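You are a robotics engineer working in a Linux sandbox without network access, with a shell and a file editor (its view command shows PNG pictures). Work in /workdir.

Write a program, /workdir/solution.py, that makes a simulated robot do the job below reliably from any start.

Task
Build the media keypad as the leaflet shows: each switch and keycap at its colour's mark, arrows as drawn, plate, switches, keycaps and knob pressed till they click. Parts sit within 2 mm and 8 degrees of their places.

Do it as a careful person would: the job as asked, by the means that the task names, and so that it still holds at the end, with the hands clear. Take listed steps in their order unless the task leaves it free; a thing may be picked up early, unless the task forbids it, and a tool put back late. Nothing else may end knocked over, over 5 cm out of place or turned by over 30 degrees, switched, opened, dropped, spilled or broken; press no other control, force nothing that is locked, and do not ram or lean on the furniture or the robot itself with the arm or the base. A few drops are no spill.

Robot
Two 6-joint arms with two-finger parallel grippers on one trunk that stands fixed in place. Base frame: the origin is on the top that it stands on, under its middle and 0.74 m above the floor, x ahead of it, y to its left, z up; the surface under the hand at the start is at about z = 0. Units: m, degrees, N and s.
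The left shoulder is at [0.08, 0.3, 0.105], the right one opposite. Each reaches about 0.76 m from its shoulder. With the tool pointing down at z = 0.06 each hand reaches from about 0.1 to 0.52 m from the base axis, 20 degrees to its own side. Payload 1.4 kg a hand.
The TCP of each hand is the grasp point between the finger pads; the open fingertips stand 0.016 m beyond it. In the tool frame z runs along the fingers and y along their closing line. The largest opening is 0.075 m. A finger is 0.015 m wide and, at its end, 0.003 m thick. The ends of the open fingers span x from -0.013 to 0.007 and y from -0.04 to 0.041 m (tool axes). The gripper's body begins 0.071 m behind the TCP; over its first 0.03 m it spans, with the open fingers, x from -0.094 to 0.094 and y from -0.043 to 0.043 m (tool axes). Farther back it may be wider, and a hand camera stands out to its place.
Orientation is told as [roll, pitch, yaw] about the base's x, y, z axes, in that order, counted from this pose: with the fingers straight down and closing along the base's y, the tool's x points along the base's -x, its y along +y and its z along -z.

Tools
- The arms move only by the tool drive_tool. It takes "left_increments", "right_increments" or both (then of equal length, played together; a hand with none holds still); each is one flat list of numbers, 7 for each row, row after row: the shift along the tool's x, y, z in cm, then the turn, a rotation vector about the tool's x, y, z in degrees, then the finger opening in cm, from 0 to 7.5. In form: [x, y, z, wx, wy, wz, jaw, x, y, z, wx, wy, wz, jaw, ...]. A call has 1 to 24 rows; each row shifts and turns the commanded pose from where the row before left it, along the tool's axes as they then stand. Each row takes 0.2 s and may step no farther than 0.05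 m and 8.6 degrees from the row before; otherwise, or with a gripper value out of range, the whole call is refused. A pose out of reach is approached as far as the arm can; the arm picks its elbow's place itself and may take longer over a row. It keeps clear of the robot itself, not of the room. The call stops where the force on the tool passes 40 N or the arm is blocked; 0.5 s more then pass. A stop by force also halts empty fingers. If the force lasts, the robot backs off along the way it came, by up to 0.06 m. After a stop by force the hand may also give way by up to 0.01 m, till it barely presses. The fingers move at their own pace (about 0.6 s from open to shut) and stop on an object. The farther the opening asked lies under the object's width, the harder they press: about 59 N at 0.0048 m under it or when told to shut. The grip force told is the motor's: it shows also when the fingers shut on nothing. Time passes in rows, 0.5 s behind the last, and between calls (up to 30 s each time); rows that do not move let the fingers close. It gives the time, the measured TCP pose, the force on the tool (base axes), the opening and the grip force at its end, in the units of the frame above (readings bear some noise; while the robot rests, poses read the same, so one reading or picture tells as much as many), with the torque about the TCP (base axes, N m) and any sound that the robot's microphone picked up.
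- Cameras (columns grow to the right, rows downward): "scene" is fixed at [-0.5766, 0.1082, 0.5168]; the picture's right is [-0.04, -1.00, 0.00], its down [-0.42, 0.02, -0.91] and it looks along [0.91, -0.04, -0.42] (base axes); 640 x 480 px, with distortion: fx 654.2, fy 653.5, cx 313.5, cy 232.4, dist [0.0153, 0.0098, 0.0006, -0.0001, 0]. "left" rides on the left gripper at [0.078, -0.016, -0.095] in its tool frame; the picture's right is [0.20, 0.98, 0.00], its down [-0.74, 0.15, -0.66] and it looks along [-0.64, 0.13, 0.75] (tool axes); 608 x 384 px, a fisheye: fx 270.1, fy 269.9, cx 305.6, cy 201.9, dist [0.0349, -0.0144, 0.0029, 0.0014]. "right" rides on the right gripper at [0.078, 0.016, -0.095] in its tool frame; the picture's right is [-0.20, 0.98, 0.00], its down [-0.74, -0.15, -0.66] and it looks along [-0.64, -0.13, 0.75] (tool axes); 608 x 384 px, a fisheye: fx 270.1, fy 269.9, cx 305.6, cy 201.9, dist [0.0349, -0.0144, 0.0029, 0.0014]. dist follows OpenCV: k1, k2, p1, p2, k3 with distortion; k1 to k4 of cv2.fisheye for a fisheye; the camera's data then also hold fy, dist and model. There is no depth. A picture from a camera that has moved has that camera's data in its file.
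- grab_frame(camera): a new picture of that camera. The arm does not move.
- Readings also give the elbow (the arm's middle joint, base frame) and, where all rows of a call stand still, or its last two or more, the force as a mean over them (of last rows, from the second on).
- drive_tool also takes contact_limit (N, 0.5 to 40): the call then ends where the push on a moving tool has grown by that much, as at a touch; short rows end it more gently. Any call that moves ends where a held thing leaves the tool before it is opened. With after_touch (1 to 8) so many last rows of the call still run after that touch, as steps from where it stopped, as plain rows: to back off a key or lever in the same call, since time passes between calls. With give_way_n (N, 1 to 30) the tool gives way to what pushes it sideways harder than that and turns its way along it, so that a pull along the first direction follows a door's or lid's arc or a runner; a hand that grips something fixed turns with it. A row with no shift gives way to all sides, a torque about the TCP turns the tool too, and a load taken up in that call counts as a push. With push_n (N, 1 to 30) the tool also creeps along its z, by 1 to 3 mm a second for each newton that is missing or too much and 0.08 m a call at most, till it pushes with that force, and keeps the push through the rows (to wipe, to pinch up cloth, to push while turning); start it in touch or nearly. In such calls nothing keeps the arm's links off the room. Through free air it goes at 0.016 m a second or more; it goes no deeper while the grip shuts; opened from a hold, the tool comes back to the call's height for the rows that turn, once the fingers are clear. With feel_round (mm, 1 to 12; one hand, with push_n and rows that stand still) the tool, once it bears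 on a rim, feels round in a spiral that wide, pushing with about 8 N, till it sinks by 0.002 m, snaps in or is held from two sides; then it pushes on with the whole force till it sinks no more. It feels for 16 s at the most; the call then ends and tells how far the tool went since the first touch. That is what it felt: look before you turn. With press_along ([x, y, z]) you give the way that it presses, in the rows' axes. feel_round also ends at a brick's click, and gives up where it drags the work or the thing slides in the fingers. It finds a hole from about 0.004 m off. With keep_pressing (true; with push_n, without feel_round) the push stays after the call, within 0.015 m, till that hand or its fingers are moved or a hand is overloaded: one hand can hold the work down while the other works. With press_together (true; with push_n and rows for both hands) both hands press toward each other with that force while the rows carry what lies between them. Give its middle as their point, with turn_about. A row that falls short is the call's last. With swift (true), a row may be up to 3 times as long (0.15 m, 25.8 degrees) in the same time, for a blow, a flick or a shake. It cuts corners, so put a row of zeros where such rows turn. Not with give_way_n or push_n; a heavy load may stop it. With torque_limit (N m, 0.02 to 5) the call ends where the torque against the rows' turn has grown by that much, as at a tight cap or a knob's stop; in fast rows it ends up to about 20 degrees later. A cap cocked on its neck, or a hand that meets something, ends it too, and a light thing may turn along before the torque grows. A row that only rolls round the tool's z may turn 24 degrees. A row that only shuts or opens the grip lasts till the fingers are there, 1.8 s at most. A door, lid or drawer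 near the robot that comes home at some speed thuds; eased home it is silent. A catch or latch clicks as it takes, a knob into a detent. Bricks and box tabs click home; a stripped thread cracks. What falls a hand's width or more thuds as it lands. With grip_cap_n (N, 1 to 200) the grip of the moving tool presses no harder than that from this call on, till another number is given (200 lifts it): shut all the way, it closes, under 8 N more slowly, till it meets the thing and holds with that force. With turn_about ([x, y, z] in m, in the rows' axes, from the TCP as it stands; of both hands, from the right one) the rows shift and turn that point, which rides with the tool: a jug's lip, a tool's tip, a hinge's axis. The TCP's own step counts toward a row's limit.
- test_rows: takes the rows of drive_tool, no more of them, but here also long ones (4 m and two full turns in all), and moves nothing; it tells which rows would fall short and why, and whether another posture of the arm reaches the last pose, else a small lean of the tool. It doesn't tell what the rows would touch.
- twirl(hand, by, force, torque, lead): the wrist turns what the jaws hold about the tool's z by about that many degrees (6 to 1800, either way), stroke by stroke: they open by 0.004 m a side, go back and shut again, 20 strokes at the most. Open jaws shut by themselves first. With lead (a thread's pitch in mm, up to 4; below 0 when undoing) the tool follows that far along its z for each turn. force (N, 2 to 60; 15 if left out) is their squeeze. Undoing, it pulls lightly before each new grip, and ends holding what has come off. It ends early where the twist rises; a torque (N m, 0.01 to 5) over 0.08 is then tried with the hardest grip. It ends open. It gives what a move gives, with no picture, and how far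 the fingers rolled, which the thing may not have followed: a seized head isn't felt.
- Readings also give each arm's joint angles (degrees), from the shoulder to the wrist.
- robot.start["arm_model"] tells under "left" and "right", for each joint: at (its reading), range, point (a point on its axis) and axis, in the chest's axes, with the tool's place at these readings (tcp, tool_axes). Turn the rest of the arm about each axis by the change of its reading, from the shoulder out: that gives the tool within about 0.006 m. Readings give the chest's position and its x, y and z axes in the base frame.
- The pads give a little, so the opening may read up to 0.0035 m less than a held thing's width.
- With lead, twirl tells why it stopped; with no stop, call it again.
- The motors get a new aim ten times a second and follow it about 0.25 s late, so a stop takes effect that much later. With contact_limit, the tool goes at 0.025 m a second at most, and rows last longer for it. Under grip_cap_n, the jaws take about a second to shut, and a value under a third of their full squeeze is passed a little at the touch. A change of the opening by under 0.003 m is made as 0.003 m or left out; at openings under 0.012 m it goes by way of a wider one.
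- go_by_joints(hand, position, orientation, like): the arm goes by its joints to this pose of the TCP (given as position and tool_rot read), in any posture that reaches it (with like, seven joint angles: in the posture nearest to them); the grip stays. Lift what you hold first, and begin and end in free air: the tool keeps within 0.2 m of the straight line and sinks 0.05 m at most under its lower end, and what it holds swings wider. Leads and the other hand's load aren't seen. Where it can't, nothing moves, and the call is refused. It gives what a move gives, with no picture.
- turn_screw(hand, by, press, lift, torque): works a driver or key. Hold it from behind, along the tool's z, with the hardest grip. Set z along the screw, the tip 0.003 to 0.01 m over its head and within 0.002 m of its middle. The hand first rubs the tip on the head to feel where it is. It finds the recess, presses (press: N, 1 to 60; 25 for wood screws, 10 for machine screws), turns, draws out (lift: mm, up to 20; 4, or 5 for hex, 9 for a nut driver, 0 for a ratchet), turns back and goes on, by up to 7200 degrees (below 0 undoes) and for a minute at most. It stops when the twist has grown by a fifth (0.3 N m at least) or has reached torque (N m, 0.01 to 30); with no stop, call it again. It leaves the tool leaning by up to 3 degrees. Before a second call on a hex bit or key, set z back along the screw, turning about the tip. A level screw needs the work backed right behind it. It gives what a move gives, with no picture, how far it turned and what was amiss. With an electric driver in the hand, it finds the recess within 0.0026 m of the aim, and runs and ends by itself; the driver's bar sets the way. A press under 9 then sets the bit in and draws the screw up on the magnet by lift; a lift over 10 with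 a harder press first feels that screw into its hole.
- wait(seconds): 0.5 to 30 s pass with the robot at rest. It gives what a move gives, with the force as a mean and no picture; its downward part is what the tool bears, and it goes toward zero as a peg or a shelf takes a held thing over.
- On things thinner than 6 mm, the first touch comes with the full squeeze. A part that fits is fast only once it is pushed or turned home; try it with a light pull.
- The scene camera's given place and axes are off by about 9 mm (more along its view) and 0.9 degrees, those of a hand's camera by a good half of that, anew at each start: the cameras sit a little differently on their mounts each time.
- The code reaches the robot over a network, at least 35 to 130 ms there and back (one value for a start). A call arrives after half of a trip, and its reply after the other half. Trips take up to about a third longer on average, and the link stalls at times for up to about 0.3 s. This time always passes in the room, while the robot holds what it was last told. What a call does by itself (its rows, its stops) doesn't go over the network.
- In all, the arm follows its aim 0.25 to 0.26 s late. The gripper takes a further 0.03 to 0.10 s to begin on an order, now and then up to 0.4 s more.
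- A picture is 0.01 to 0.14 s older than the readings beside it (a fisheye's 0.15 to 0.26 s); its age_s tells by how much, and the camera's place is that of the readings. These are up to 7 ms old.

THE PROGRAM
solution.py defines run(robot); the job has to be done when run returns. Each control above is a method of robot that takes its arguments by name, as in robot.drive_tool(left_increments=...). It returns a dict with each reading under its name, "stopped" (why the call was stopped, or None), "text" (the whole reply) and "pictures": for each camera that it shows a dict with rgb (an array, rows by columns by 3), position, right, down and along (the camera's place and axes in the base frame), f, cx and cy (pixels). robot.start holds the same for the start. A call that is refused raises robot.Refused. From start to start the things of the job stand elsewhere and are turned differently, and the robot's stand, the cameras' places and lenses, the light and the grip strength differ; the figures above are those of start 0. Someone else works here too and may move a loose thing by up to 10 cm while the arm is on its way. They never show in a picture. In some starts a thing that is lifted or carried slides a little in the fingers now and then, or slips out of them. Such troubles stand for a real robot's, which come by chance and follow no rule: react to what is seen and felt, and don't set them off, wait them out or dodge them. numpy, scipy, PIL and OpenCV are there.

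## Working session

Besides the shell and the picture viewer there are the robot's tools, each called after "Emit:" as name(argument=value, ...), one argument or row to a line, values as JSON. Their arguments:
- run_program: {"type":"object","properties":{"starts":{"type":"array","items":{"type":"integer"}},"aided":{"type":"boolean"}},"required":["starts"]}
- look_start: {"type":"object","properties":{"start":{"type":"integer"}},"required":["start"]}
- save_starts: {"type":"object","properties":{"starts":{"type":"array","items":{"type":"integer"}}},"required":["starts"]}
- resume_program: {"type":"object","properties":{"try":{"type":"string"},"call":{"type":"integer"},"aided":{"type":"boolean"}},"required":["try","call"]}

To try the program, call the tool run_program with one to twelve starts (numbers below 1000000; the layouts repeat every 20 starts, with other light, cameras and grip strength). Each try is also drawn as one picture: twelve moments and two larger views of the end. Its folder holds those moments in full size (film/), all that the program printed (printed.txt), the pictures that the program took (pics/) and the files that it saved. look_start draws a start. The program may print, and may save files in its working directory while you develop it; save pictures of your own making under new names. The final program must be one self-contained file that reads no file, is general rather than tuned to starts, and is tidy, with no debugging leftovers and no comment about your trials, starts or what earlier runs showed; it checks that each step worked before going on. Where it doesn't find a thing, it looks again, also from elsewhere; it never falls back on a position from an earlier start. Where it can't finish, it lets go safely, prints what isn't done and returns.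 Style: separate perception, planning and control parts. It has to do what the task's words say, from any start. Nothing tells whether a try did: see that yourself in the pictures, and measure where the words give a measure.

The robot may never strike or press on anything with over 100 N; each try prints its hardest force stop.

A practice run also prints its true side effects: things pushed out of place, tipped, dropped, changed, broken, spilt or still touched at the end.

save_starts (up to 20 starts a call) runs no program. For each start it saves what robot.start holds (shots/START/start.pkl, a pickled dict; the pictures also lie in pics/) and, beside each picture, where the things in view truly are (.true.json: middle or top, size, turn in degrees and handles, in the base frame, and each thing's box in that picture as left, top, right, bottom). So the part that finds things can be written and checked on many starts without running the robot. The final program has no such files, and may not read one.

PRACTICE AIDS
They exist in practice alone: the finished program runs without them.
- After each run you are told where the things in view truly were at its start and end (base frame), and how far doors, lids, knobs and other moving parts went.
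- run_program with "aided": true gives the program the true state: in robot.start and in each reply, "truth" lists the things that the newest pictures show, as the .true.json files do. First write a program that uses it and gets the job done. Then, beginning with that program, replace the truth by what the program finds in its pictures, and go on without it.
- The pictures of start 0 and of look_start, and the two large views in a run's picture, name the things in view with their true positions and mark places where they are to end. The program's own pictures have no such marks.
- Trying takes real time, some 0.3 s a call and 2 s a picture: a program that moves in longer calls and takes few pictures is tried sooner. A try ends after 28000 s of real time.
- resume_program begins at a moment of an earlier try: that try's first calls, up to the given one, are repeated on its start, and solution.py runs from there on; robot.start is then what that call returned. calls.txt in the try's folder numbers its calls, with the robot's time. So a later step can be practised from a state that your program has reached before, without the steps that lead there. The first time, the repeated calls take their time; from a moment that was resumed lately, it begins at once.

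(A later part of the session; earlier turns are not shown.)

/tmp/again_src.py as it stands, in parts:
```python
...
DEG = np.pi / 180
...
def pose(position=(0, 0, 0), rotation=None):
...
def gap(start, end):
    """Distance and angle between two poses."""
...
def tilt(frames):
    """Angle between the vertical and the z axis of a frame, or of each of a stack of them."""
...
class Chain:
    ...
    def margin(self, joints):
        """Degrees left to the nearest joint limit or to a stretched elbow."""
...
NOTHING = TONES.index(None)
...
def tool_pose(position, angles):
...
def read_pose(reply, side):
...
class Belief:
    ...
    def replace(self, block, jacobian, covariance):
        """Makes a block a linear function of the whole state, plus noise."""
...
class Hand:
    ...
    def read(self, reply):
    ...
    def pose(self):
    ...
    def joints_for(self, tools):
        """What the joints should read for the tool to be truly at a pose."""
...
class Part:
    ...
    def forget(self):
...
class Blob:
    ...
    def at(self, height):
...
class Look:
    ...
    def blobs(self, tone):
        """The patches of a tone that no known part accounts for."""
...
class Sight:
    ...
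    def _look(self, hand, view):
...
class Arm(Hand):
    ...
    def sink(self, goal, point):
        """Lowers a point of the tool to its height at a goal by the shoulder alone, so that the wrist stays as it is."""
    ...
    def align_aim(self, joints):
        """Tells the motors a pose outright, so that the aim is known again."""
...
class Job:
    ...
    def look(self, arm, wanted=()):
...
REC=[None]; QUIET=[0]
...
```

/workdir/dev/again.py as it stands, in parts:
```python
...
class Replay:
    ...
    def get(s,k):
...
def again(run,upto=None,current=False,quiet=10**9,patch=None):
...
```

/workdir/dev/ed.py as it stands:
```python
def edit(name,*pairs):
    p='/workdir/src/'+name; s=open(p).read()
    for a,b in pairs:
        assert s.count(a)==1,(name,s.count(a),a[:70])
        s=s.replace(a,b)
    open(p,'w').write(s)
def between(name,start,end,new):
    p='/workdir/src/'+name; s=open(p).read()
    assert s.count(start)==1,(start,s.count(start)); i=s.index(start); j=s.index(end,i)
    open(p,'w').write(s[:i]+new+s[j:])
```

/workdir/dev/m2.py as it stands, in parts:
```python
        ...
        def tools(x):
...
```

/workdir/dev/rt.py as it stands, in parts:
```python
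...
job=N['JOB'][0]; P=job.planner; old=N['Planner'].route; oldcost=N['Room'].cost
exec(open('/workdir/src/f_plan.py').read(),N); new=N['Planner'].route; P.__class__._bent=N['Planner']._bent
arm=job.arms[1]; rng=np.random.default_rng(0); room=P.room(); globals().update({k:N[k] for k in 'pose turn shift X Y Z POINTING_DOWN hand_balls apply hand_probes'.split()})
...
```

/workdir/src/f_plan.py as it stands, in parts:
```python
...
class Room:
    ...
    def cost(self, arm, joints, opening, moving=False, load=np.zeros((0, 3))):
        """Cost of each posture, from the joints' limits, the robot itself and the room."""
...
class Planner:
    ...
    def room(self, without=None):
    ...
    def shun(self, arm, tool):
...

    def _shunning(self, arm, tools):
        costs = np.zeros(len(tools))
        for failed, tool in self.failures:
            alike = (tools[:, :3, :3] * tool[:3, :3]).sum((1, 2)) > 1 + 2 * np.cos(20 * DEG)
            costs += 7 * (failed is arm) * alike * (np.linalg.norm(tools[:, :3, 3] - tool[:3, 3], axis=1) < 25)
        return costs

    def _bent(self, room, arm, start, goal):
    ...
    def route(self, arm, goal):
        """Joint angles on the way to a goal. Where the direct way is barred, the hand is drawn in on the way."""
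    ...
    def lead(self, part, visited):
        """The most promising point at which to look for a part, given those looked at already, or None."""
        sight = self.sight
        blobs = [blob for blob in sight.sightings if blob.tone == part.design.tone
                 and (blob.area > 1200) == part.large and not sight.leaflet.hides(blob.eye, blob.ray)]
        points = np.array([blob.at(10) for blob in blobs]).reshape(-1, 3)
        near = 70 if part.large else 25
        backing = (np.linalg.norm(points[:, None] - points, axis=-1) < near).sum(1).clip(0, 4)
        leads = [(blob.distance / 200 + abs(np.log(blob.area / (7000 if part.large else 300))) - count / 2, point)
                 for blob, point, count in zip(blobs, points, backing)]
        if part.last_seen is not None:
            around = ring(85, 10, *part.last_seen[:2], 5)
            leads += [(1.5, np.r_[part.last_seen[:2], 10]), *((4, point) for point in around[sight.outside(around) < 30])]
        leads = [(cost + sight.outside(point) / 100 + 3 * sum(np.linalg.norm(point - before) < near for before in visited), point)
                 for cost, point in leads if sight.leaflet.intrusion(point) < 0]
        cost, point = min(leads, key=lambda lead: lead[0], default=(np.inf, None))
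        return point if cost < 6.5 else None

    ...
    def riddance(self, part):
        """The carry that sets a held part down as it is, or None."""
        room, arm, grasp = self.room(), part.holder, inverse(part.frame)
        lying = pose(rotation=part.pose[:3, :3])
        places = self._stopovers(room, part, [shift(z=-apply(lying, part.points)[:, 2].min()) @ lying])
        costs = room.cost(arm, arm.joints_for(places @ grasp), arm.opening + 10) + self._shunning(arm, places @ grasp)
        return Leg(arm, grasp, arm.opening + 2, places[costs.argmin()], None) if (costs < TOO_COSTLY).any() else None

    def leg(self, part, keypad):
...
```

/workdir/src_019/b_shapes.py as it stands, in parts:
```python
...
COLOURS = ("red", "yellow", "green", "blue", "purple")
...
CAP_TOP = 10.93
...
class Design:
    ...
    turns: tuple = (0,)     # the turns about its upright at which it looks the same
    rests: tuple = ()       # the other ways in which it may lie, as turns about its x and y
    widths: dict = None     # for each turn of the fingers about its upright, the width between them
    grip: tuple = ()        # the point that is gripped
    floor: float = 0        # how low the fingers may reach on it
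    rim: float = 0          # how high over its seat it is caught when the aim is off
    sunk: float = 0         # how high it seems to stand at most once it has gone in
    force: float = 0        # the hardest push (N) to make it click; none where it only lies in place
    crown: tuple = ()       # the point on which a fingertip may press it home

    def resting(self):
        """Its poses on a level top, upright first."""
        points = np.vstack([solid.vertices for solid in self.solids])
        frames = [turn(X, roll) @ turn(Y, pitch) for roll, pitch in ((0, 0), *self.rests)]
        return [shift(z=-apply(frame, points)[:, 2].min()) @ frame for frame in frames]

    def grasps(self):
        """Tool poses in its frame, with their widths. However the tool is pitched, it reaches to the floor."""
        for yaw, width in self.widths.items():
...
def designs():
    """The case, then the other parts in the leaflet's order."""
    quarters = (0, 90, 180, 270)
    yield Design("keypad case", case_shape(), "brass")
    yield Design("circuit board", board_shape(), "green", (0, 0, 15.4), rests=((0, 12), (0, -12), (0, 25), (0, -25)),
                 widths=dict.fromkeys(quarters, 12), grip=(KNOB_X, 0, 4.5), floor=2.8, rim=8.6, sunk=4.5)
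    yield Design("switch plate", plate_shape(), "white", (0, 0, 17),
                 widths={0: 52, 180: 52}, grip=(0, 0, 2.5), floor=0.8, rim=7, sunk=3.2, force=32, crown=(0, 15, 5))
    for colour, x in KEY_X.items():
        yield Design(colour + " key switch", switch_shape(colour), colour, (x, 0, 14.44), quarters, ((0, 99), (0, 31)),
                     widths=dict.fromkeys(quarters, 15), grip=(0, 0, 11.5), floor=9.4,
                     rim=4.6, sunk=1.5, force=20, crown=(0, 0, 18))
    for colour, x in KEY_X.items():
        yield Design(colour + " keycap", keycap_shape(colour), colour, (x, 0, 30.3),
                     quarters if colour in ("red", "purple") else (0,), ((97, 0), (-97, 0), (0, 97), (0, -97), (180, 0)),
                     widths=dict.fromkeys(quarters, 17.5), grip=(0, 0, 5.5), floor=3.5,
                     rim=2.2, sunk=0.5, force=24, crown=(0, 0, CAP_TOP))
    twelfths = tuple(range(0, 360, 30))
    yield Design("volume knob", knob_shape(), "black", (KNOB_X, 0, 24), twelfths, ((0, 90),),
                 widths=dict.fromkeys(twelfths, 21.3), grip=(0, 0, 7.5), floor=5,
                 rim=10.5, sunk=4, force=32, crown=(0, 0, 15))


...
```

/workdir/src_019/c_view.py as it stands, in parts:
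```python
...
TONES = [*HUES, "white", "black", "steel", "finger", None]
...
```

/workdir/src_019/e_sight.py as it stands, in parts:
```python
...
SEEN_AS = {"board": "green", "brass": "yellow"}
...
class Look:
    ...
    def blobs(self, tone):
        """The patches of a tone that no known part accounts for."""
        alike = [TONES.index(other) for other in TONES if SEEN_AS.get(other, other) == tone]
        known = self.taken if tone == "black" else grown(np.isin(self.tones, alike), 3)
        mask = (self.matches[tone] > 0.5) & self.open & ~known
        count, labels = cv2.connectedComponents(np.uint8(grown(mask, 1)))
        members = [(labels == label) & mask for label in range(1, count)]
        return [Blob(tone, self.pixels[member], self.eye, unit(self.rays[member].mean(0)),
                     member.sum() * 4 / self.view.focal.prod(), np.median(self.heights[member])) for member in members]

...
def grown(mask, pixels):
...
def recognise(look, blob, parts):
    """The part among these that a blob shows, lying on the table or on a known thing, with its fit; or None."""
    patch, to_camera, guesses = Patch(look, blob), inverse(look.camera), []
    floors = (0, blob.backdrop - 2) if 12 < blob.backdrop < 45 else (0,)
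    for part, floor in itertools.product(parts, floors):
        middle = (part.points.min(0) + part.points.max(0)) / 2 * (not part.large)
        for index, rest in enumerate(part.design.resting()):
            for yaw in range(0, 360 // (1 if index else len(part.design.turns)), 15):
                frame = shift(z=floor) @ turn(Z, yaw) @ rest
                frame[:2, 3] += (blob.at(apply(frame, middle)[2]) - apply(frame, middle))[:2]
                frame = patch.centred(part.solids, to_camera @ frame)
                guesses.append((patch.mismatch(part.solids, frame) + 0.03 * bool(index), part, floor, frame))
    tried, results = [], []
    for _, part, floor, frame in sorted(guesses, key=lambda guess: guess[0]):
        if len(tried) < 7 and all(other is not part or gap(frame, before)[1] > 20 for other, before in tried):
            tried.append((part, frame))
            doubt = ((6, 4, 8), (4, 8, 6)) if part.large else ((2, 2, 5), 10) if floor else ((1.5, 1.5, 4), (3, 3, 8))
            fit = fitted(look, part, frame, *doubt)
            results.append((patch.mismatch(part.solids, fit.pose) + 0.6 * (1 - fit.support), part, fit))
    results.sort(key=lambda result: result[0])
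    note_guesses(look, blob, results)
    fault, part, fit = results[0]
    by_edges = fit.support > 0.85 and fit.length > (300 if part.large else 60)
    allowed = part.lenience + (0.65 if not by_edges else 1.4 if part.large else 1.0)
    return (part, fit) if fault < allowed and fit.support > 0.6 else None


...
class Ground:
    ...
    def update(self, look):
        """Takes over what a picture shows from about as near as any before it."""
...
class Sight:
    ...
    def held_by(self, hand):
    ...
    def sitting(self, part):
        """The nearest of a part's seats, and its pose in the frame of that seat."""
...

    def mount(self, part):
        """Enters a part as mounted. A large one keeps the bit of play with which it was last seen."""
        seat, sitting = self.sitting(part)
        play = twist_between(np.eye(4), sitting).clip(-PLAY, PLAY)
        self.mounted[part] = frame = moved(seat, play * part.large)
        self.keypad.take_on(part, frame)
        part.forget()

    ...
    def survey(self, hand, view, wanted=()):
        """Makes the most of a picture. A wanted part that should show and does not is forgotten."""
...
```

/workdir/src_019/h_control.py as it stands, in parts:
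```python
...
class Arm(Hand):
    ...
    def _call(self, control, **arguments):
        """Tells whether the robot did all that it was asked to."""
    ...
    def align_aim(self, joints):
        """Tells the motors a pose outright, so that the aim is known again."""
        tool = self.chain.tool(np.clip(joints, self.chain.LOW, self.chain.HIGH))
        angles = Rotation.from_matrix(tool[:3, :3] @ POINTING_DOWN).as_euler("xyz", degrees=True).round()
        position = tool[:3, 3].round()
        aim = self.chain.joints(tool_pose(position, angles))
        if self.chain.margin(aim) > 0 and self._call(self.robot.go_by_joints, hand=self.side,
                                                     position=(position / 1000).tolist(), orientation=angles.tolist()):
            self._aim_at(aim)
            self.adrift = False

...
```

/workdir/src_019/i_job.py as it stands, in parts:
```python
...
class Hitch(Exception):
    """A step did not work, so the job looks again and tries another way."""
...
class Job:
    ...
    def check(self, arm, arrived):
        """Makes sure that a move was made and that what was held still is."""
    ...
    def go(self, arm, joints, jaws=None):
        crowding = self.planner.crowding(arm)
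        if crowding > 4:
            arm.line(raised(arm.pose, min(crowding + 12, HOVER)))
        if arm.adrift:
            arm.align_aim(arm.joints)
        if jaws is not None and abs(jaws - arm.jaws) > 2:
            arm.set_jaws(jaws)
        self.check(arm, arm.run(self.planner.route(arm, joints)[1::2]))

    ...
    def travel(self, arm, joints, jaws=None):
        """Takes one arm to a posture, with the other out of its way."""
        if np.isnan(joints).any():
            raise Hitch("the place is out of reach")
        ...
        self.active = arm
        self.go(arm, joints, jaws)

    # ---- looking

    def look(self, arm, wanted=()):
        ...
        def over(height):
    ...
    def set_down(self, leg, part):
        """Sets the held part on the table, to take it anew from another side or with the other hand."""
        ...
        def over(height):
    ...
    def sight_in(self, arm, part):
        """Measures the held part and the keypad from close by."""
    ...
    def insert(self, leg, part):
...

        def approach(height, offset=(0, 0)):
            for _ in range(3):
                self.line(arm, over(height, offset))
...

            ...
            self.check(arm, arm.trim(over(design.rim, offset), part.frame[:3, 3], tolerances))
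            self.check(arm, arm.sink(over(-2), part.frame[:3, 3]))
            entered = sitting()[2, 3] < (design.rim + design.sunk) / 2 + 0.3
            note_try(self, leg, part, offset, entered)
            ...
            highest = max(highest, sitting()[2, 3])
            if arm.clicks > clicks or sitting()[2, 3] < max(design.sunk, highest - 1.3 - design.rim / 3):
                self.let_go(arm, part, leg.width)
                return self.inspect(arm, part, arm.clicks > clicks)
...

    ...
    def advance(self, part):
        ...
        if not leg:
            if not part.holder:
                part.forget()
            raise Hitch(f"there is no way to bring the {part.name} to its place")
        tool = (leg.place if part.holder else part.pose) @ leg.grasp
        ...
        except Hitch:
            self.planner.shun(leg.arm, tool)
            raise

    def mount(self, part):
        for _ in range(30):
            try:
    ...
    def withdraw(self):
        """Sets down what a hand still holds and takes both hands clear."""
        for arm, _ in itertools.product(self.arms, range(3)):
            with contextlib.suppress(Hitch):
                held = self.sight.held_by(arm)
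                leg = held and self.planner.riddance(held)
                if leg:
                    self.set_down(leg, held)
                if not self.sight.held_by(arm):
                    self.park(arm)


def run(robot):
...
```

```bash
cd /workdir/dev; python - <<'E'
from ed import *
edit('f_plan.py',
('''        costs = np.zeros(len(tools))
        for failed, tool in self.failures:
            alike = (tools[:, :3, :3] * tool[:3, :3]).sum((1, 2)) > 1 + 2 * np.cos(20 * DEG)
            costs += 7 * (failed is arm) * alike * (np.linalg.norm(tools[:, :3, 3] - tool[:3, 3], axis=1) < 25)
        return costs
''','''        counts = np.zeros(len(tools))
        for failed, tool in self.failures:
            alike = (tools[:, :3, :3] * tool[:3, :3]).sum((1, 2)) > 1 + 2 * np.cos(20 * DEG)
            counts += (failed is arm) * alike * (np.linalg.norm(tools[:, :3, 3] - tool[:3, 3], axis=1) < 25)
        return counts * (5 + 2 * counts)
'''),
('''    def _shunning(self, arm, tools):''','''    def forgive(self):
        self.failures = []

    def _shunning(self, arm, tools):'''),
('''        costs = room.cost(arm, arm.joints_for(places @ grasp), arm.opening + 10) + self._shunning(arm, places @ grasp)
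''','''        costs = room.cost(arm, arm.joints_for(places @ grasp), arm.opening + 10) + self._shunning(arm, places @ grasp)
        costs += np.linalg.norm(places[:, :3, 3] - part.pose[:3, 3], axis=1) / 100
'''))
edit('i_job.py',
("arm.run(self.planner.route(arm, joints)[1::2])","arm.run(self.planner.route(arm, joints))"),
('''        """Takes one arm to a posture, with the other out of its way."""''','''        """Takes one arm to a posture, with the other out of its way, and readies it for fine moves."""'''),
('''        self.go(arm, joints, jaws)

''','''        self.go(arm, joints, jaws)
        arm.align_aim(arm.joints)

'''),
('''        def approach(height, offset=(0, 0)):
''','''        def has_sunk(highest):
            depth = max(design.sunk, highest - 1.3 - design.rim / 3)
            return sitting()[2, 3] < depth and np.hypot(*sitting()[:2, 3]) < 3 and tilt(sitting()) < 8

        def approach(height, offset=(0, 0)):
'''),
('''            self.check(arm, arm.sink(over(-2), part.frame[:3, 3]))
            entered''','''            if np.hypot(*sitting()[:2, 3] - offset) > 2.5:
                raise Hitch(f"the {arm.side} hand does not follow its aim")
            self.check(arm, arm.sink(over(-2), part.frame[:3, 3]))
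            entered'''),
('''            if arm.clicks > clicks or sitting()[2, 3] < max(design.sunk, highest - 1.3 - design.rim / 3):
''','''            if arm.clicks == clicks and has_sunk(highest):
                self.sight_in(arm, part)
            if arm.clicks > clicks or has_sunk(highest):
'''),
('''            if not part.holder:
                part.forget()
            raise Hitch(f"there is no way''','''            self.planner.forgive()
            if not part.holder:
                part.forget()
            raise Hitch(f"there is no way'''),
('''            self.planner.shun(leg.arm, tool)
            raise
''','''            self.planner.shun(leg.arm, tool)
            if leg.arm.adrift and not part.holder and part.frame is not None:
                part.forget()
            raise
'''),
('''    def mount(self, part):
''','''    def mount(self, part):
        self.planner.forgive()
'''),
('''        for arm, _ in itertools.product(self.arms, range(3)):
            with contextlib.suppress(Hitch):
                held = self.sight.held_by(arm)
                leg = held and self.planner.riddance(held)
                if leg:
                    self.set_down(leg, held)
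''','''        self.planner.forgive()
        for arm, _ in itertools.product(self.arms, range(6)):
            with contextlib.suppress(Hitch):
                held = self.sight.held_by(arm)
                leg = held and self.planner.riddance(held)
                if leg:
                    self.planner.shun(arm, leg.place @ leg.grasp)
                    self.set_down(leg, held)
'''))
edit('e_sight.py',
('''        known = self.taken if tone == "black" else grown(np.isin(self.tones, alike), 3)
''','''        bright = np.isin(self.tones, [TONES.index(other) for other in (*COLOURS, "white")])
        known = grown(self.taken & ~bright, 1) if tone == "black" else grown(np.isin(self.tones, alike), 3)
'''),
('''    return (part, fit) if fault < allowed and fit.support > 0.6 else None''','''    return (part, fit) if fault < allowed and fit.support > max(0.6, part.design.clarity - part.lenience) else None'''))
edit('b_shapes.py',
('''    crown: tuple = ()       # the point on which a fingertip may press it home
''','''    crown: tuple = ()       # the point on which a fingertip may press it home
    clarity: float = 0      # the share of its outline that a picture must show for it to be recognised
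'''),
("rim=4.6, sunk=1.5, force=20, crown=(0, 0, 18))","rim=4.6, sunk=1.5, force=20, crown=(0, 0, 18), clarity=0.71)"),
("crown=(0, 0, CAP_TOP))","crown=(0, 0, CAP_TOP), clarity=0.86)"),
("crown=(0, 0, 15))","crown=(0, 0, 15), clarity=0.85)"))
E
cat feed.py | head -40; cat ../src/c_view.py | sed -n 1,220p
```

```text
"""feeds the survey pictures of recorded runs to the current finder: python feed.py RUN [RUN...]"""
import sys,time
from again import *
def feed(run,upto=36,quiet=True):
    N={'__name__':'x'}; exec(compile(open('/workdir/solution.py').read(),'/workdir/solution.py','exec'),N); exec(open('/workdir/dev/dbg.py').read(),N)
    R=Replay(run); N['TRUTH'].update({t['name']:t for t in R.start.get('truth') or []})
    note=N['note']
    if quiet: N['note']=lambda *a: note(*a) if a[0] in('FOUND','LEAFLET') else None
    job=N['JOB'][0]=N['Job'](R)
    for arm in job.arms: job.sight.overlook(arm,arm.view)
    for k in range(1,min(upto+1,len(R.L))):
        name,kw,d=R.L[k]
        if 'refused' in d: continue
        if name=='grab_frame':
            d=R.get(k); N['TRUTH'].update({t['name']:t for t in d.get('truth') or []})
            arm=job.arms[kw['camera']=='right']; v=N['View'](d['pictures'][arm.side]); job.sight.overlook(arm,v)
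        else: job.arms[kw.get('hand')=='right' or 'right_increments' in kw].read(d)
    t=time.time(); job.sight.leaflet.locate(); print('t',time.time()-t)
    return N
if __name__=='__main__':
    ims=[]
    for run in sys.argv[1:]:
        print('==',run); N=feed(run,33); l=N['JOB'][0].sight.leaflet; g=l.steps/l.views[...,None]
        im=np.uint8(np.clip(128+127*np.dstack([g[...,0],g[...,1],g[...,0]]),0,255))
        if l.frame is not None:
            p=(N['apply'](l.frame,[(0,-210,0),(0,210,0),(190,210,0),(190,-210,0)])[:,:2]-N['Ground'].CORNER)/4
            cv2.polylines(im,[np.int32(p[:,::-1])],True,(0,255,255),1)
        ims.append(im[::-1,::-1].copy())
    N['tile'](ims,'/workdir/v/a.png',4)
# ======================================================================================
# Perception: pictures and the fitting of shapes to them
# ======================================================================================

HUES = {"red": (1.0, 0.16, 0.14), "yellow": (1.0, 0.72, 0.05), "green": (0.2, 1.0, 0.35),
        "blue": (0.15, 0.42, 1.0), "purple": (0.6, 0.22, 1.0), "board": (0.2, 1.0, 0.45),
        "brass": (1.0, 0.7, 0.1)}
CHROMA = {tone: unit(np.array(rgb) - np.mean(rgb)) for tone, rgb in HUES.items()}
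TONES = [*HUES, "white", "black", "steel", "finger", None]
NOTHING = TONES.index(None)


def contrast(inner, outer):
    """Weights on red, green and blue that give more on the inner tone than on the outer one."""
    grey = np.full(3, 0.58)
    if inner in CHROMA or outer in CHROMA:
        weights = CHROMA.get(inner, 0) - CHROMA.get(outer, 0)
        return unit(weights + 0.7 * grey * ((inner == "white") - (outer == "white")))
    rank = {"black": 0, "finger": 1, None: 2, "steel": 2, "white": 3}
    return grey * np.sign(rank[inner] - rank[outer])


CONTRAST = np.array([[contrast(inner, outer) for outer in TONES] for inner in TONES])


class View:
    """A picture of a hand's fisheye camera, down to the row where the gripper's body begins."""

    def __init__(self, picture):
        self.rgb = picture["rgb"].astype(np.float32)
        self.focal = np.array([picture["f"], picture["fy"]])
        self.centre = np.array([picture["cx"], picture["cy"]])
        self.lens = np.r_[np.array(picture["dist"])[::-1], 1.0]
        self.size = np.array([self.rgb.shape[1], self.centre[1] + 0.38 * self.focal[1]])

    def project(self, points):
        radius = np.hypot(points[..., 0], points[..., 1]) + 1e-12
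        angle = np.arctan2(radius, points[..., 2])
        scale = angle * np.polyval(self.lens, angle ** 2) / radius
        return points[..., :2] * scale[..., None] * self.focal + self.centre

    def rays(self, pixels):
        flat = (np.asarray(pixels, float) - self.centre) / self.focal
        bent = np.linalg.norm(flat, axis=-1, keepdims=True) + 1e-12
        angle = bent
        for _ in range(6):
            angle = bent / np.polyval(self.lens, angle ** 2)
        return np.concatenate([flat * np.sin(angle) / bent, np.cos(angle)], -1)

    def shows(self, pixels, margin=4):
        within = np.linalg.norm((pixels - self.centre) / self.focal, axis=-1) < 1.08
        return within & ((pixels > margin) & (pixels < self.size - 1 - margin)).all(-1)

    def sample(self, pixels, image=None):
        pixels = pixels.astype(np.float32)
        image = self.rgb if image is None else image
        return cv2.remap(image, pixels[..., 0], pixels[..., 1], cv2.INTER_CUBIC)


class SceneView(View):
    """A picture of the fixed camera, whose lens bends too little to matter here."""

    def __init__(self, picture):
        super().__init__(picture)
        self.size = np.array(self.rgb.shape[1::-1])

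    def project(self, points):
        return points[..., :2] / points[..., 2:].clip(1) * self.focal + self.centre


def camera_pose(picture):
    axes = Rotation.from_matrix(np.array([picture[key] for key in ("right", "down", "along")]).T)
    return pose(np.array(picture["position"]) * 1000, axes.as_matrix())


def cast(scene, rays):
    """Follows rays from the camera into a scene of (solids, pose). Gives depth, tone and entry."""
    depth = np.full(len(rays), np.inf)
    tone = np.full(len(rays), NOTHING)
    entry = np.full(len(rays), -1)
    for index, (solids, frame) in enumerate(scene):
        eye, local = inverse(frame)[:3, 3], rays @ frame[:3, :3]
        for solid in solids:
            found = solid.depth(eye, local)
            nearer = found < depth
            depth[nearer], tone[nearer], entry[nearer] = found[nearer], TONES.index(solid.tone), index
    return depth, tone, entry


class Outline:
    """The points of a shape at which a picture should show a clean step from one tone to another."""

    CLEAR = 1.8

    def __init__(self, view, solids, frame, others=()):
        self.view = view
        parts = [solid.edge_points() for solid in solids]
        points, pieces = (np.vstack(part) for part in zip(*parts))
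        own = np.concatenate([np.full(len(p), TONES.index(s.tone)) for s, (p, _) in zip(solids, parts)])
        seen = apply(frame, points)
        across = unit(np.cross(seen, pieces @ frame[:3, :3].T))
        scene = [(solids, frame), *others]
        index = np.flatnonzero(view.shows(view.project(seen)))

        def tones(reach):
            return [cast(scene, unit(unit(seen[index]) + side * reach * across[index]))[1] for side in (-1, 1)]

        low, high = tones(2e-5)
        step = (low != high) & ((low == own[index]) | (high == own[index]))
        index, low, high = index[step], low[step], high[step]
        wide_low, wide_high = tones(self.CLEAR / view.focal[0])
        clean = (wide_low == low) & (wide_high == high) & CONTRAST[low, high].any(1)
        self.index, self.low, self.high = index[clean], low[clean], high[clean]
        self.points, self.pieces = points[self.index], pieces[self.index]
        self.weights = CONTRAST[self.high, self.low]

    def __len__(self):
        return len(self.points)

    def place(self, frame):
        """Pixels, their normals toward the second tone, lengths, and movement per twist of the shape."""
        seen = apply(frame, self.points)
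        pieces = self.pieces @ frame[:3, :3].T
        pixels = self.view.project(seen)
        slopes = np.stack([self.view.project(seen + 0.01 * axis) - pixels for axis in (X, Y, Z)], -1) / 0.01
        along = np.einsum("nij,nj->ni", slopes, pieces)
        normals = unit(along)[:, ::-1] * (-1, 1)
        pull = np.einsum("ni,nij->nj", normals, slopes)
        jacobian = np.c_[pull, np.cross(seen - frame[:3, 3], pull)]
        return pixels, normals, np.linalg.norm(along, axis=1), jacobian

    def across(self, pixels, normals, offsets):
        """Colours at these offsets along each normal."""
        line = pixels[:, None] + offsets[:, None] * normals[:, None]
        aside = 0.8 * normals[:, None, ::-1] * (-1, 1)
        return sum(self.view.sample(line + k * aside) for k in (-1, 0, 1)) / 3

    def adapt(self, pixels, normals):
        """Turns the weights toward the steps that the picture shows, since shadows drain colours."""
        colours = self.across(pixels, normals, np.array([-2.2, -1.4, 1.4, 2.2]))
        steps = (colours[:, 2:] - colours[:, :2]).mean(1)
        usual = CONTRAST[self.high, self.low]
        expected = (steps * usual).sum(1)
        self.weights = unit(steps + 3 * usual * expected.clip(0)[:, None])

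    def search(self, pixels, normals, reach):
        """Looks along each normal for the step. Gives its offset in pixels and its strength."""
        offsets = np.arange(-reach - 1.25, reach + 1.26, 0.25)
        profile = np.einsum("nsc,nc->ns", self.across(pixels, normals, offsets), self.weights)
        steps, offsets = profile[:, 6:] - profile[:, :-6], offsets[3:-3]
        before, here, after = steps[:, :-4], steps[:, 2:-2], steps[:, 4:]
        peaks = np.where((here >= before) & (here >= after), here, 0)
        best = np.argmax(np.sqrt(peaks.clip(0)) * np.exp(-0.5 * (offsets[2:-2] / (0.8 * reach)) ** 2), 1)
        before, here, after, strength = (a[np.arange(len(best)), best] for a in (before, here, after, peaks))
        fine = 0.25 * (after - before) / np.maximum(2 * here - before - after, 1e-6)
        return offsets[2:-2][best] + fine.clip(-0.5, 0.5), strength.clip(0)


class Fit:
    """A shape's pose in a camera's frame, fitted to the picture from a guess with a covariance."""

    def __init__(self, view, solids, guess, covariance, others=(), start=None, reaches=(4, 3, 2, 1.8, 1.5, 1.5)):
        self.pose = guess if start is None else start
        self.information, self.gradient = np.zeros((6, 6)), np.zeros(6)
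        self.support = self.length = 0.0
        prior = np.linalg.inv(covariance + spread(1e-3, 1e-3))
        for stage, reach in enumerate(reaches):
            if stage in (0, 2):
                self.outline = Outline(view, solids, self.pose, others)
            if len(self.outline) < 6:
                self.support = self.length = 0.0
                return
            self._step(reach, prior, twist_between(guess, self.pose))

    def _step(self, reach, prior, drift):
        pixels, normals, lengths, jacobian = self.outline.place(self.pose)
        lengths = lengths.clip(0, 5)
        if reach < 2:
            self.outline.adapt(pixels, normals)
        offsets, strength = self.outline.search(pixels, normals, reach)
        trust = lengths / 3 / (0.15 ** 2 + (3.0 / (strength + 1e-3)) ** 2) * (strength > 5)
        twist = np.zeros(6)
        for scale in np.geomspace(reach, reach / 4, 5):
            weights = trust / (1 + ((offsets - jacobian @ twist) / scale) ** 2) ** 2 * min(1, 2.25 / reach ** 2)
            self.information = jacobian.T @ (weights[:, None] * jacobian)
            twist = np.linalg.solve(self.information + prior, jacobian.T @ (weights * offsets) - prior @ drift)
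        self.misses = offsets - jacobian @ twist
        self.gradient = jacobian.T @ (weights * self.misses)
        self.agrees = (np.abs(self.misses) < 0.7) & (strength > 6)
        self.length = lengths.sum()
        self.support = lengths[self.agrees].sum() / self.length
        self.pose = moved(self.pose, twist)


SCATTER = np.vstack([np.zeros(6), np.random.default_rng(0).standard_normal((1499, 6))])


def hunt(view, solids, guess, covariance, others=()):
    """Coarse to fine search for the pose, within a covariance, whose outline meets the most steps."""
    outline = Outline(view, solids, guess, others)
    if len(outline) < 6:
        return guess
    _, normals, _, jacobian = outline.place(guess)
    root = np.linalg.cholesky(covariance + spread(1e-3, 1e-3))
    width = np.sqrt(((jacobian @ root) ** 2).sum(1).mean())
    few = slice(None, None, 1 + len(outline) // 90)
    while width > 1.0:
        reach = max(1.2, 0.25 * width)
        image = cv2.GaussianBlur(view.rgb, (0, 0), 0.6 * reach)
        twists = 1.3 * SCATTER @ root.T
        levers = outline.points[few] @ guess[:3, :3].T
        pixels = view.project(guess[:3, 3] + levers + twists[:, None, :3] + np.cross(twists[:, None, 3:], levers))
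        across = reach * normals[few]
        steps = ((view.sample(pixels + across, image) - view.sample(pixels - across, image)) * outline.weights[few]).sum(-1)
        scores = (steps / (np.abs(steps) + 15) * view.shows(pixels)).mean(1) - 0.002 * (SCATTER ** 2).sum(1)
        guess = moved(guess, twists[scores.argmax()])
        root, width = 0.35 * root, 0.35 * width
    return guess
```

```bash
cd /workdir/dev; cat > t1.py <<'E'
from again import *
def patch(s):
    s=s.replace('''        known = self.taken if tone == "black" else grown(np.isin(self.tones, alike), 3)
''','''        bright = np.isin(self.tones, [TONES.index(other) for other in (*COLOURS, "white")])
        known = grown(np.isin(self.tones, alike), 3) if tone != "black" else self.taken if len(REC[0].log)<950 else grown(self.taken & ~bright, 1)
''')
    return s
N=again('019_start53',985,quiet=950,patch=patch)
E
OMP_NUM_THREADS=1 python t1.py | grep -v "fit \|route" | cut -c1-200 | tail -30
```

```text
Trying again: the hand does not get down to the purple keycap.
[952 1034] SEATED volume knob (False, False) [10.2 11.   1.5  0.5 -3.3  0.1] [346. 148.  39.] yaw 27 tilt 41
[952 1034] viewpoint [50.96 17.22 10.  ] left 0.97
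[955 1039] viewpoint [344.98 298.72  10.  ] left 0.0
[958 1044]    guess black [349. 326.] a419 d170 knob 1.16 s0.54 y66 t87; knob 1.17 s0.47 y-2 t4; knob 1.22 s0.37 y178 t87; knob 1.26 s0.39 y58 t92;
[958 1044]    guess black [395. 384.] a483 d208 knob 1.09 s0.57 y-41 t78; knob 1.11 s0.57 y-50 t99; knob 1.24 s0.29 y163 t90; knob 1.25 s0.27 y-150 t88;
[958 1044] viewpoint [510.72 171.4   10.  ] left 0.0
[961 1049]    guess black [516. 167.] a258 d170 knob 1.19 s0.51 y17 t78; knob 1.29 s0.33 y110 t89; knob 1.29 s0.50 y53 t96; knob 1.46 s0.50 y-143 t92;
[961 1049]    guess black [553. 242.] a386 d210 knob 0.76 s0.68 y119 t90; knob 0.77 s0.67 y73 t90; knob 0.78 s0.67 y179 t88; knob 0.80 s0.63 y-156 t92;
[961 1049] viewpoint [543.84 252.07  10.  ] left 0.12
[965 1058]    guess black [557. 269.] a189 d160 knob 1.86 s0.59 y-0 t92; knob 1.87 s0.62 y107 t88; knob 1.94 s0.51 y-6 t13; knob 2.27 s0.40 y122 t89;
[965 1058] viewpoint [347.82 325.38  10.  ] left 0.0
[968 1065]    guess black [397. 390.] a402 d199 knob 1.16 s0.43 y-64 t83; knob 1.16 s0.45 y-180 t83; knob 1.18 s0.45 y-26 t91; knob 1.19 s0.42 y-169 t93;
[968 1065] viewpoint [460.5  -54.59  10.  ] left 0.97
[971 1071] viewpoint [272.25  41.87  10.  ] left 0.0
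[974 1078] viewpoint [395.78 389.08  10.  ] left 0.0
[977 1083] viewpoint [372.69 162.85  10.  ] left 0.0
[980 1088]    guess black [220.   4.] a262 d176 knob 1.39 s0.43 y-101 t91; knob 1.43 s0.38 y151 t88; knob 1.49 s0.37 y-77 t91; knob 1.51 s0.33 y-48 t89;
cpu 72 calls 986
```

```bash
cd /workdir/dev; cat >> t1.py <<'E'
job=N['JOB'][0]
E
sed -i 's/985,quiet/980,quiet/' t1.py; cat >> t1.py <<'E'
arm=job.arms[0]; look=job.sight._look(arm,arm.view); T=N['TONES']
bright=np.isin(look.tones,[T.index(o) for o in (*N['COLOURS'],'white')]); known=N['grown'](look.taken&~bright,1)
a=np.uint8(look.rgb.clip(0,255)); b=a.copy(); b[known]=b[known]//2+np.uint8([0,0,100]); b[(look.matches['black']>0.5)&~known&look.open]=(255,0,0)
cv2.imwrite('/workdir/v/a.png',cv2.resize(np.hstack([a,b]),None,fx=2.5,fy=2.5,interpolation=cv2.INTER_NEAREST)[:,:,::-1])
print([(b.at(10).round(),round(b.area),round(b.distance),round(b.backdrop)) for b in look.blobs('black') if b.area>40])
E
OMP_NUM_THREADS=1 python t1.py | tail -1
```

```text
[(array([220.,   4.,  10.]), 262, 176, 0), (array([318., 277.,  10.]), 84, 372, 0), (array([377., 166.,  10.]), 54, 330, 20), (array([406., 196.,  10.]), 44, 367, 0)]
```

View /workdir/v/a.png

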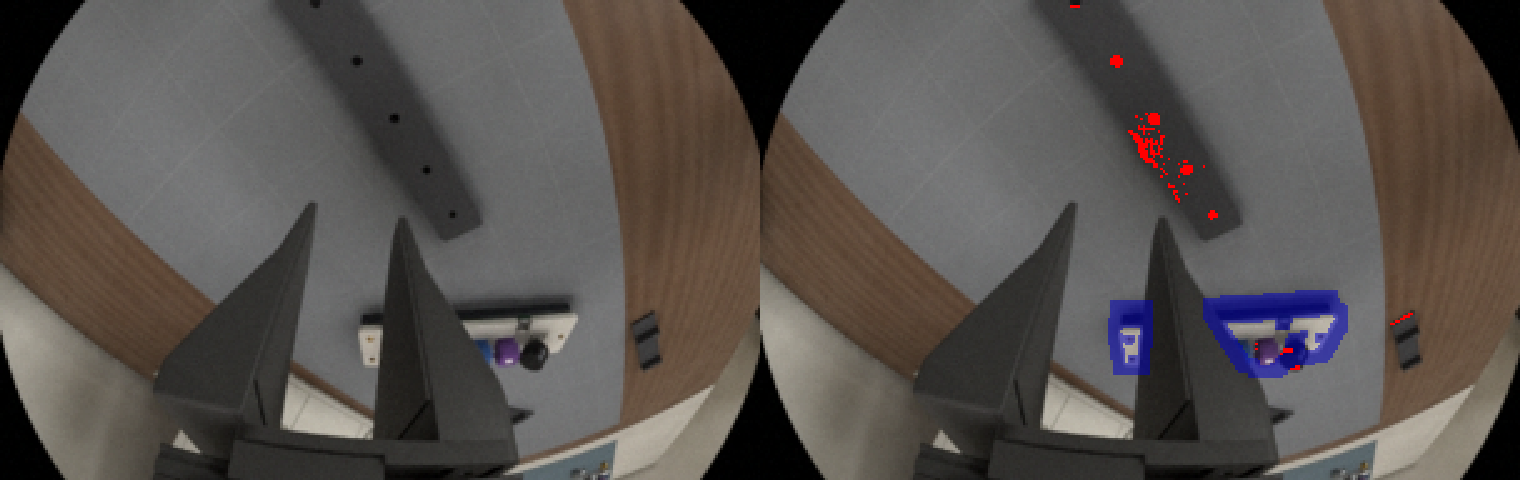

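```bash
cd /workdir/dev; python - <<'E'
from ed import *
edit('e_sight.py',
('''        alike = [TONES.index(other) for other in TONES if SEEN_AS.get(other, other) == tone]
        bright = np.isin(self.tones, [TONES.index(other) for other in (*COLOURS, "white")])
        known = grown(self.taken & ~bright, 1) if tone == "black" else grown(np.isin(self.tones, alike), 3)
''','''        known = grown(np.isin(self.tones, [TONES.index(other) for other in TONES if SEEN_AS.get(other, other) == tone]), 3)
        if tone == "black":
            known |= self.taken & np.isin(self.tones, [TONES.index("board"), NOTHING])
'''))
edit('f_plan.py',
('''        leads = [(blob.distance / 200 + abs(np.log(blob.area / (7000 if part.large else 300))) - count / 2, point)
                 for blob, point, count in zip(blobs, points, backing)]
''','''        area, shadows = 7000 if part.large else 300, 3 * (part.design.tone == "black")
        leads = [(blob.distance / 200 + abs(np.log(blob.area / area)) + shadows - count / 2, point)
                 for blob, point, count in zip(blobs, points, backing)]
'''))
E
python build.py; cat > t1.py <<'E'
from again import *
import re
N=again('019_start53',952); N['QUIET'][0]=0
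job=N['JOB'][0]; M={}; 
src=open('/workdir/src/e_sight.py').read()
old={k:N[k] for k in ('Sight','Ground','Leaflet')}; exec(src,N); N.update(old); N['Design'].clarity=0.85
arm=job.arms[0]; knob=job.parts[-1]
for len_ in (0,0.15,0.3):
    knob.frame=None; knob.lenience=len_; look=job.sight.survey(arm,arm.view)
print([(b.at(10).round(),round(b.area),round(b.distance),round(b.backdrop)) for b in look.blobs('black') if b.area>40])
E
OMP_NUM_THREADS=1 python t1.py | grep -v "fit " | tail -8 | cut -c1-200
```

```text
[952 1034]    guess black [265.  64.] a168 d226 knob 1.92 s0.48 y-161 t85; knob 1.96 s0.49 y-16 t87; knob 2.00 s0.43 y33 t89; knob 2.03 s0.49 y17 t97;
[952 1034]    guess black [352. 132.] a584 d180 knob 0.43 s0.78 y22 t89; knob 0.44 s0.80 y2 t19; knob 0.45 s0.78 y172 t94; knob 0.46 s0.74 y146 t86;
[952 1034] FOUND volume knob [349.3 142.   37.8] yaw 21 tilt 90 | true [346. 148.  39.] yaw 27 tilt 41
[952 1034]    guess black [265.  64.] a168 d226 knob 1.96 s0.46 y-154 t85; knob 1.96 s0.49 y-5 t88; knob 2.02 s0.41 y33 t89; knob 2.03 s0.49 y19 t97;
[952 1034]    guess black [352. 132.] a584 d180 knob 0.43 s0.78 y30 t87; knob 0.43 s0.83 y2 t19; knob 0.44 s0.69 y22 t107; knob 0.44 s0.72 y5 t86;
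[952 1034] FOUND volume knob [349.6 141.9  37. ] yaw 30 tilt 87 | true [346. 148.  39.] yaw 27 tilt 41
[952 1034]    guess black [265.  64.] a168 d226 knob 1.95 s0.47 y-153 t86; knob 1.96 s0.49 y-9 t87; knob 2.03 s0.49 y16 t97; knob 2.04 s0.45 y-31 t77;
[(array([352., 134.,  10.]), 584, 180, 20), (array([541., 258.,  10.]), 210, 269, 0), (array([266.,  66.,  10.]), 168, 226, 0), (array([502., 179.,  10.]), 166, 239, 0)]
```

```bash
cd /workdir/dev; python - <<'E'
from ed import *
edit('h_control.py',
('''        if self.chain.margin(aim) > 0 and self._call(self.robot.go_by_joints, hand=self.side,
                                                     position=(position / 1000).tolist(), orientation=angles.tolist()):
''','''        goal = {"position": (position / 1000).tolist(), "orientation": angles.tolist(), "like": self.reply[self.side + "_joint angles"]}
        if self.chain.margin(aim) > 0 and self._call(self.robot.go_by_joints, hand=self.side, **goal):
'''))
E
python - <<'E'
from lead import *
import glob
for p in sorted(glob.glob('/workdir/runs/019_*'))[:6]:
    L=pickle.load(open(p+'/rec.pkl','rb')); t=0
    for k,(name,kw,d) in enumerate(L):
        if name=='go_by_joints' and k>4: print(p[-2:],k,d.get('refused') or (round(d['time']-t,1),gap(tool_pose(np.array(kw['position'])*1000,kw['orientation']),read_pose(d,kw['hand'])), type(d[kw['hand']+'_joint angles'])))
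        t=d.get('time',t)
E
python build.py
```

```text
43 51 (0.8, (np.float64(1.5297058540778525), np.float64(0.1393427850038314)), <class 'list'>)
43 417 (1.4, (np.float64(0.41231056256177195), np.float64(0.1414213472624308)), <class 'list'>)
43 458 (0.8, (np.float64(1.1832159566199232), np.float64(0.19999999999999626)), <class 'list'>)
46 93 (1.2, (np.float64(3.266496594212204), np.float64(0.34661146041827273)), <class 'list'>)
48 359 (2.2, (np.float64(1.0488088481701596), np.float64(0.31611692794345325)), <class 'list'>)
48 362 (2.0, (np.float64(0.5385164807134515), np.float64(0.2828426406755706)), <class 'list'>)
48 365 (2.1, (np.float64(0.5385164807134515), np.float64(0.3162277298936245)), <class 'list'>)
48 368 (2.2, (np.float64(0.6782329983125386), np.float64(0.21596515519330572)), <class 'list'>)
48 371 (2.2, (np.float64(1.3152946437966067), np.float64(0.4992554159346214)), <class 'list'>)
48 374 (2.3, (np.float64(0.8062257748298515), np.float64(0.2779926779096746)), <class 'list'>)
48 377 (2.1, (np.float64(0.9165151389911531), np.float64(0.2797932561204814)), <class 'list'>)
48 380 (2.1, (np.float64(0.7810249675906847), np.float64(0.4123105133079992)), <class 'list'>)
48 383 (2.2, (np.float64(1.4071247279470387), np.float64(0.5708416032776127)), <class 'list'>)
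48 386 (2.1, (np.float64(0.45825756949559826), np.float64(0.3515701855840984)), <class 'list'>)
48 389 (2.2, (np.float64(0.9273618495495667), np.float64(0.1507317490324905)), <class 'list'>)
```

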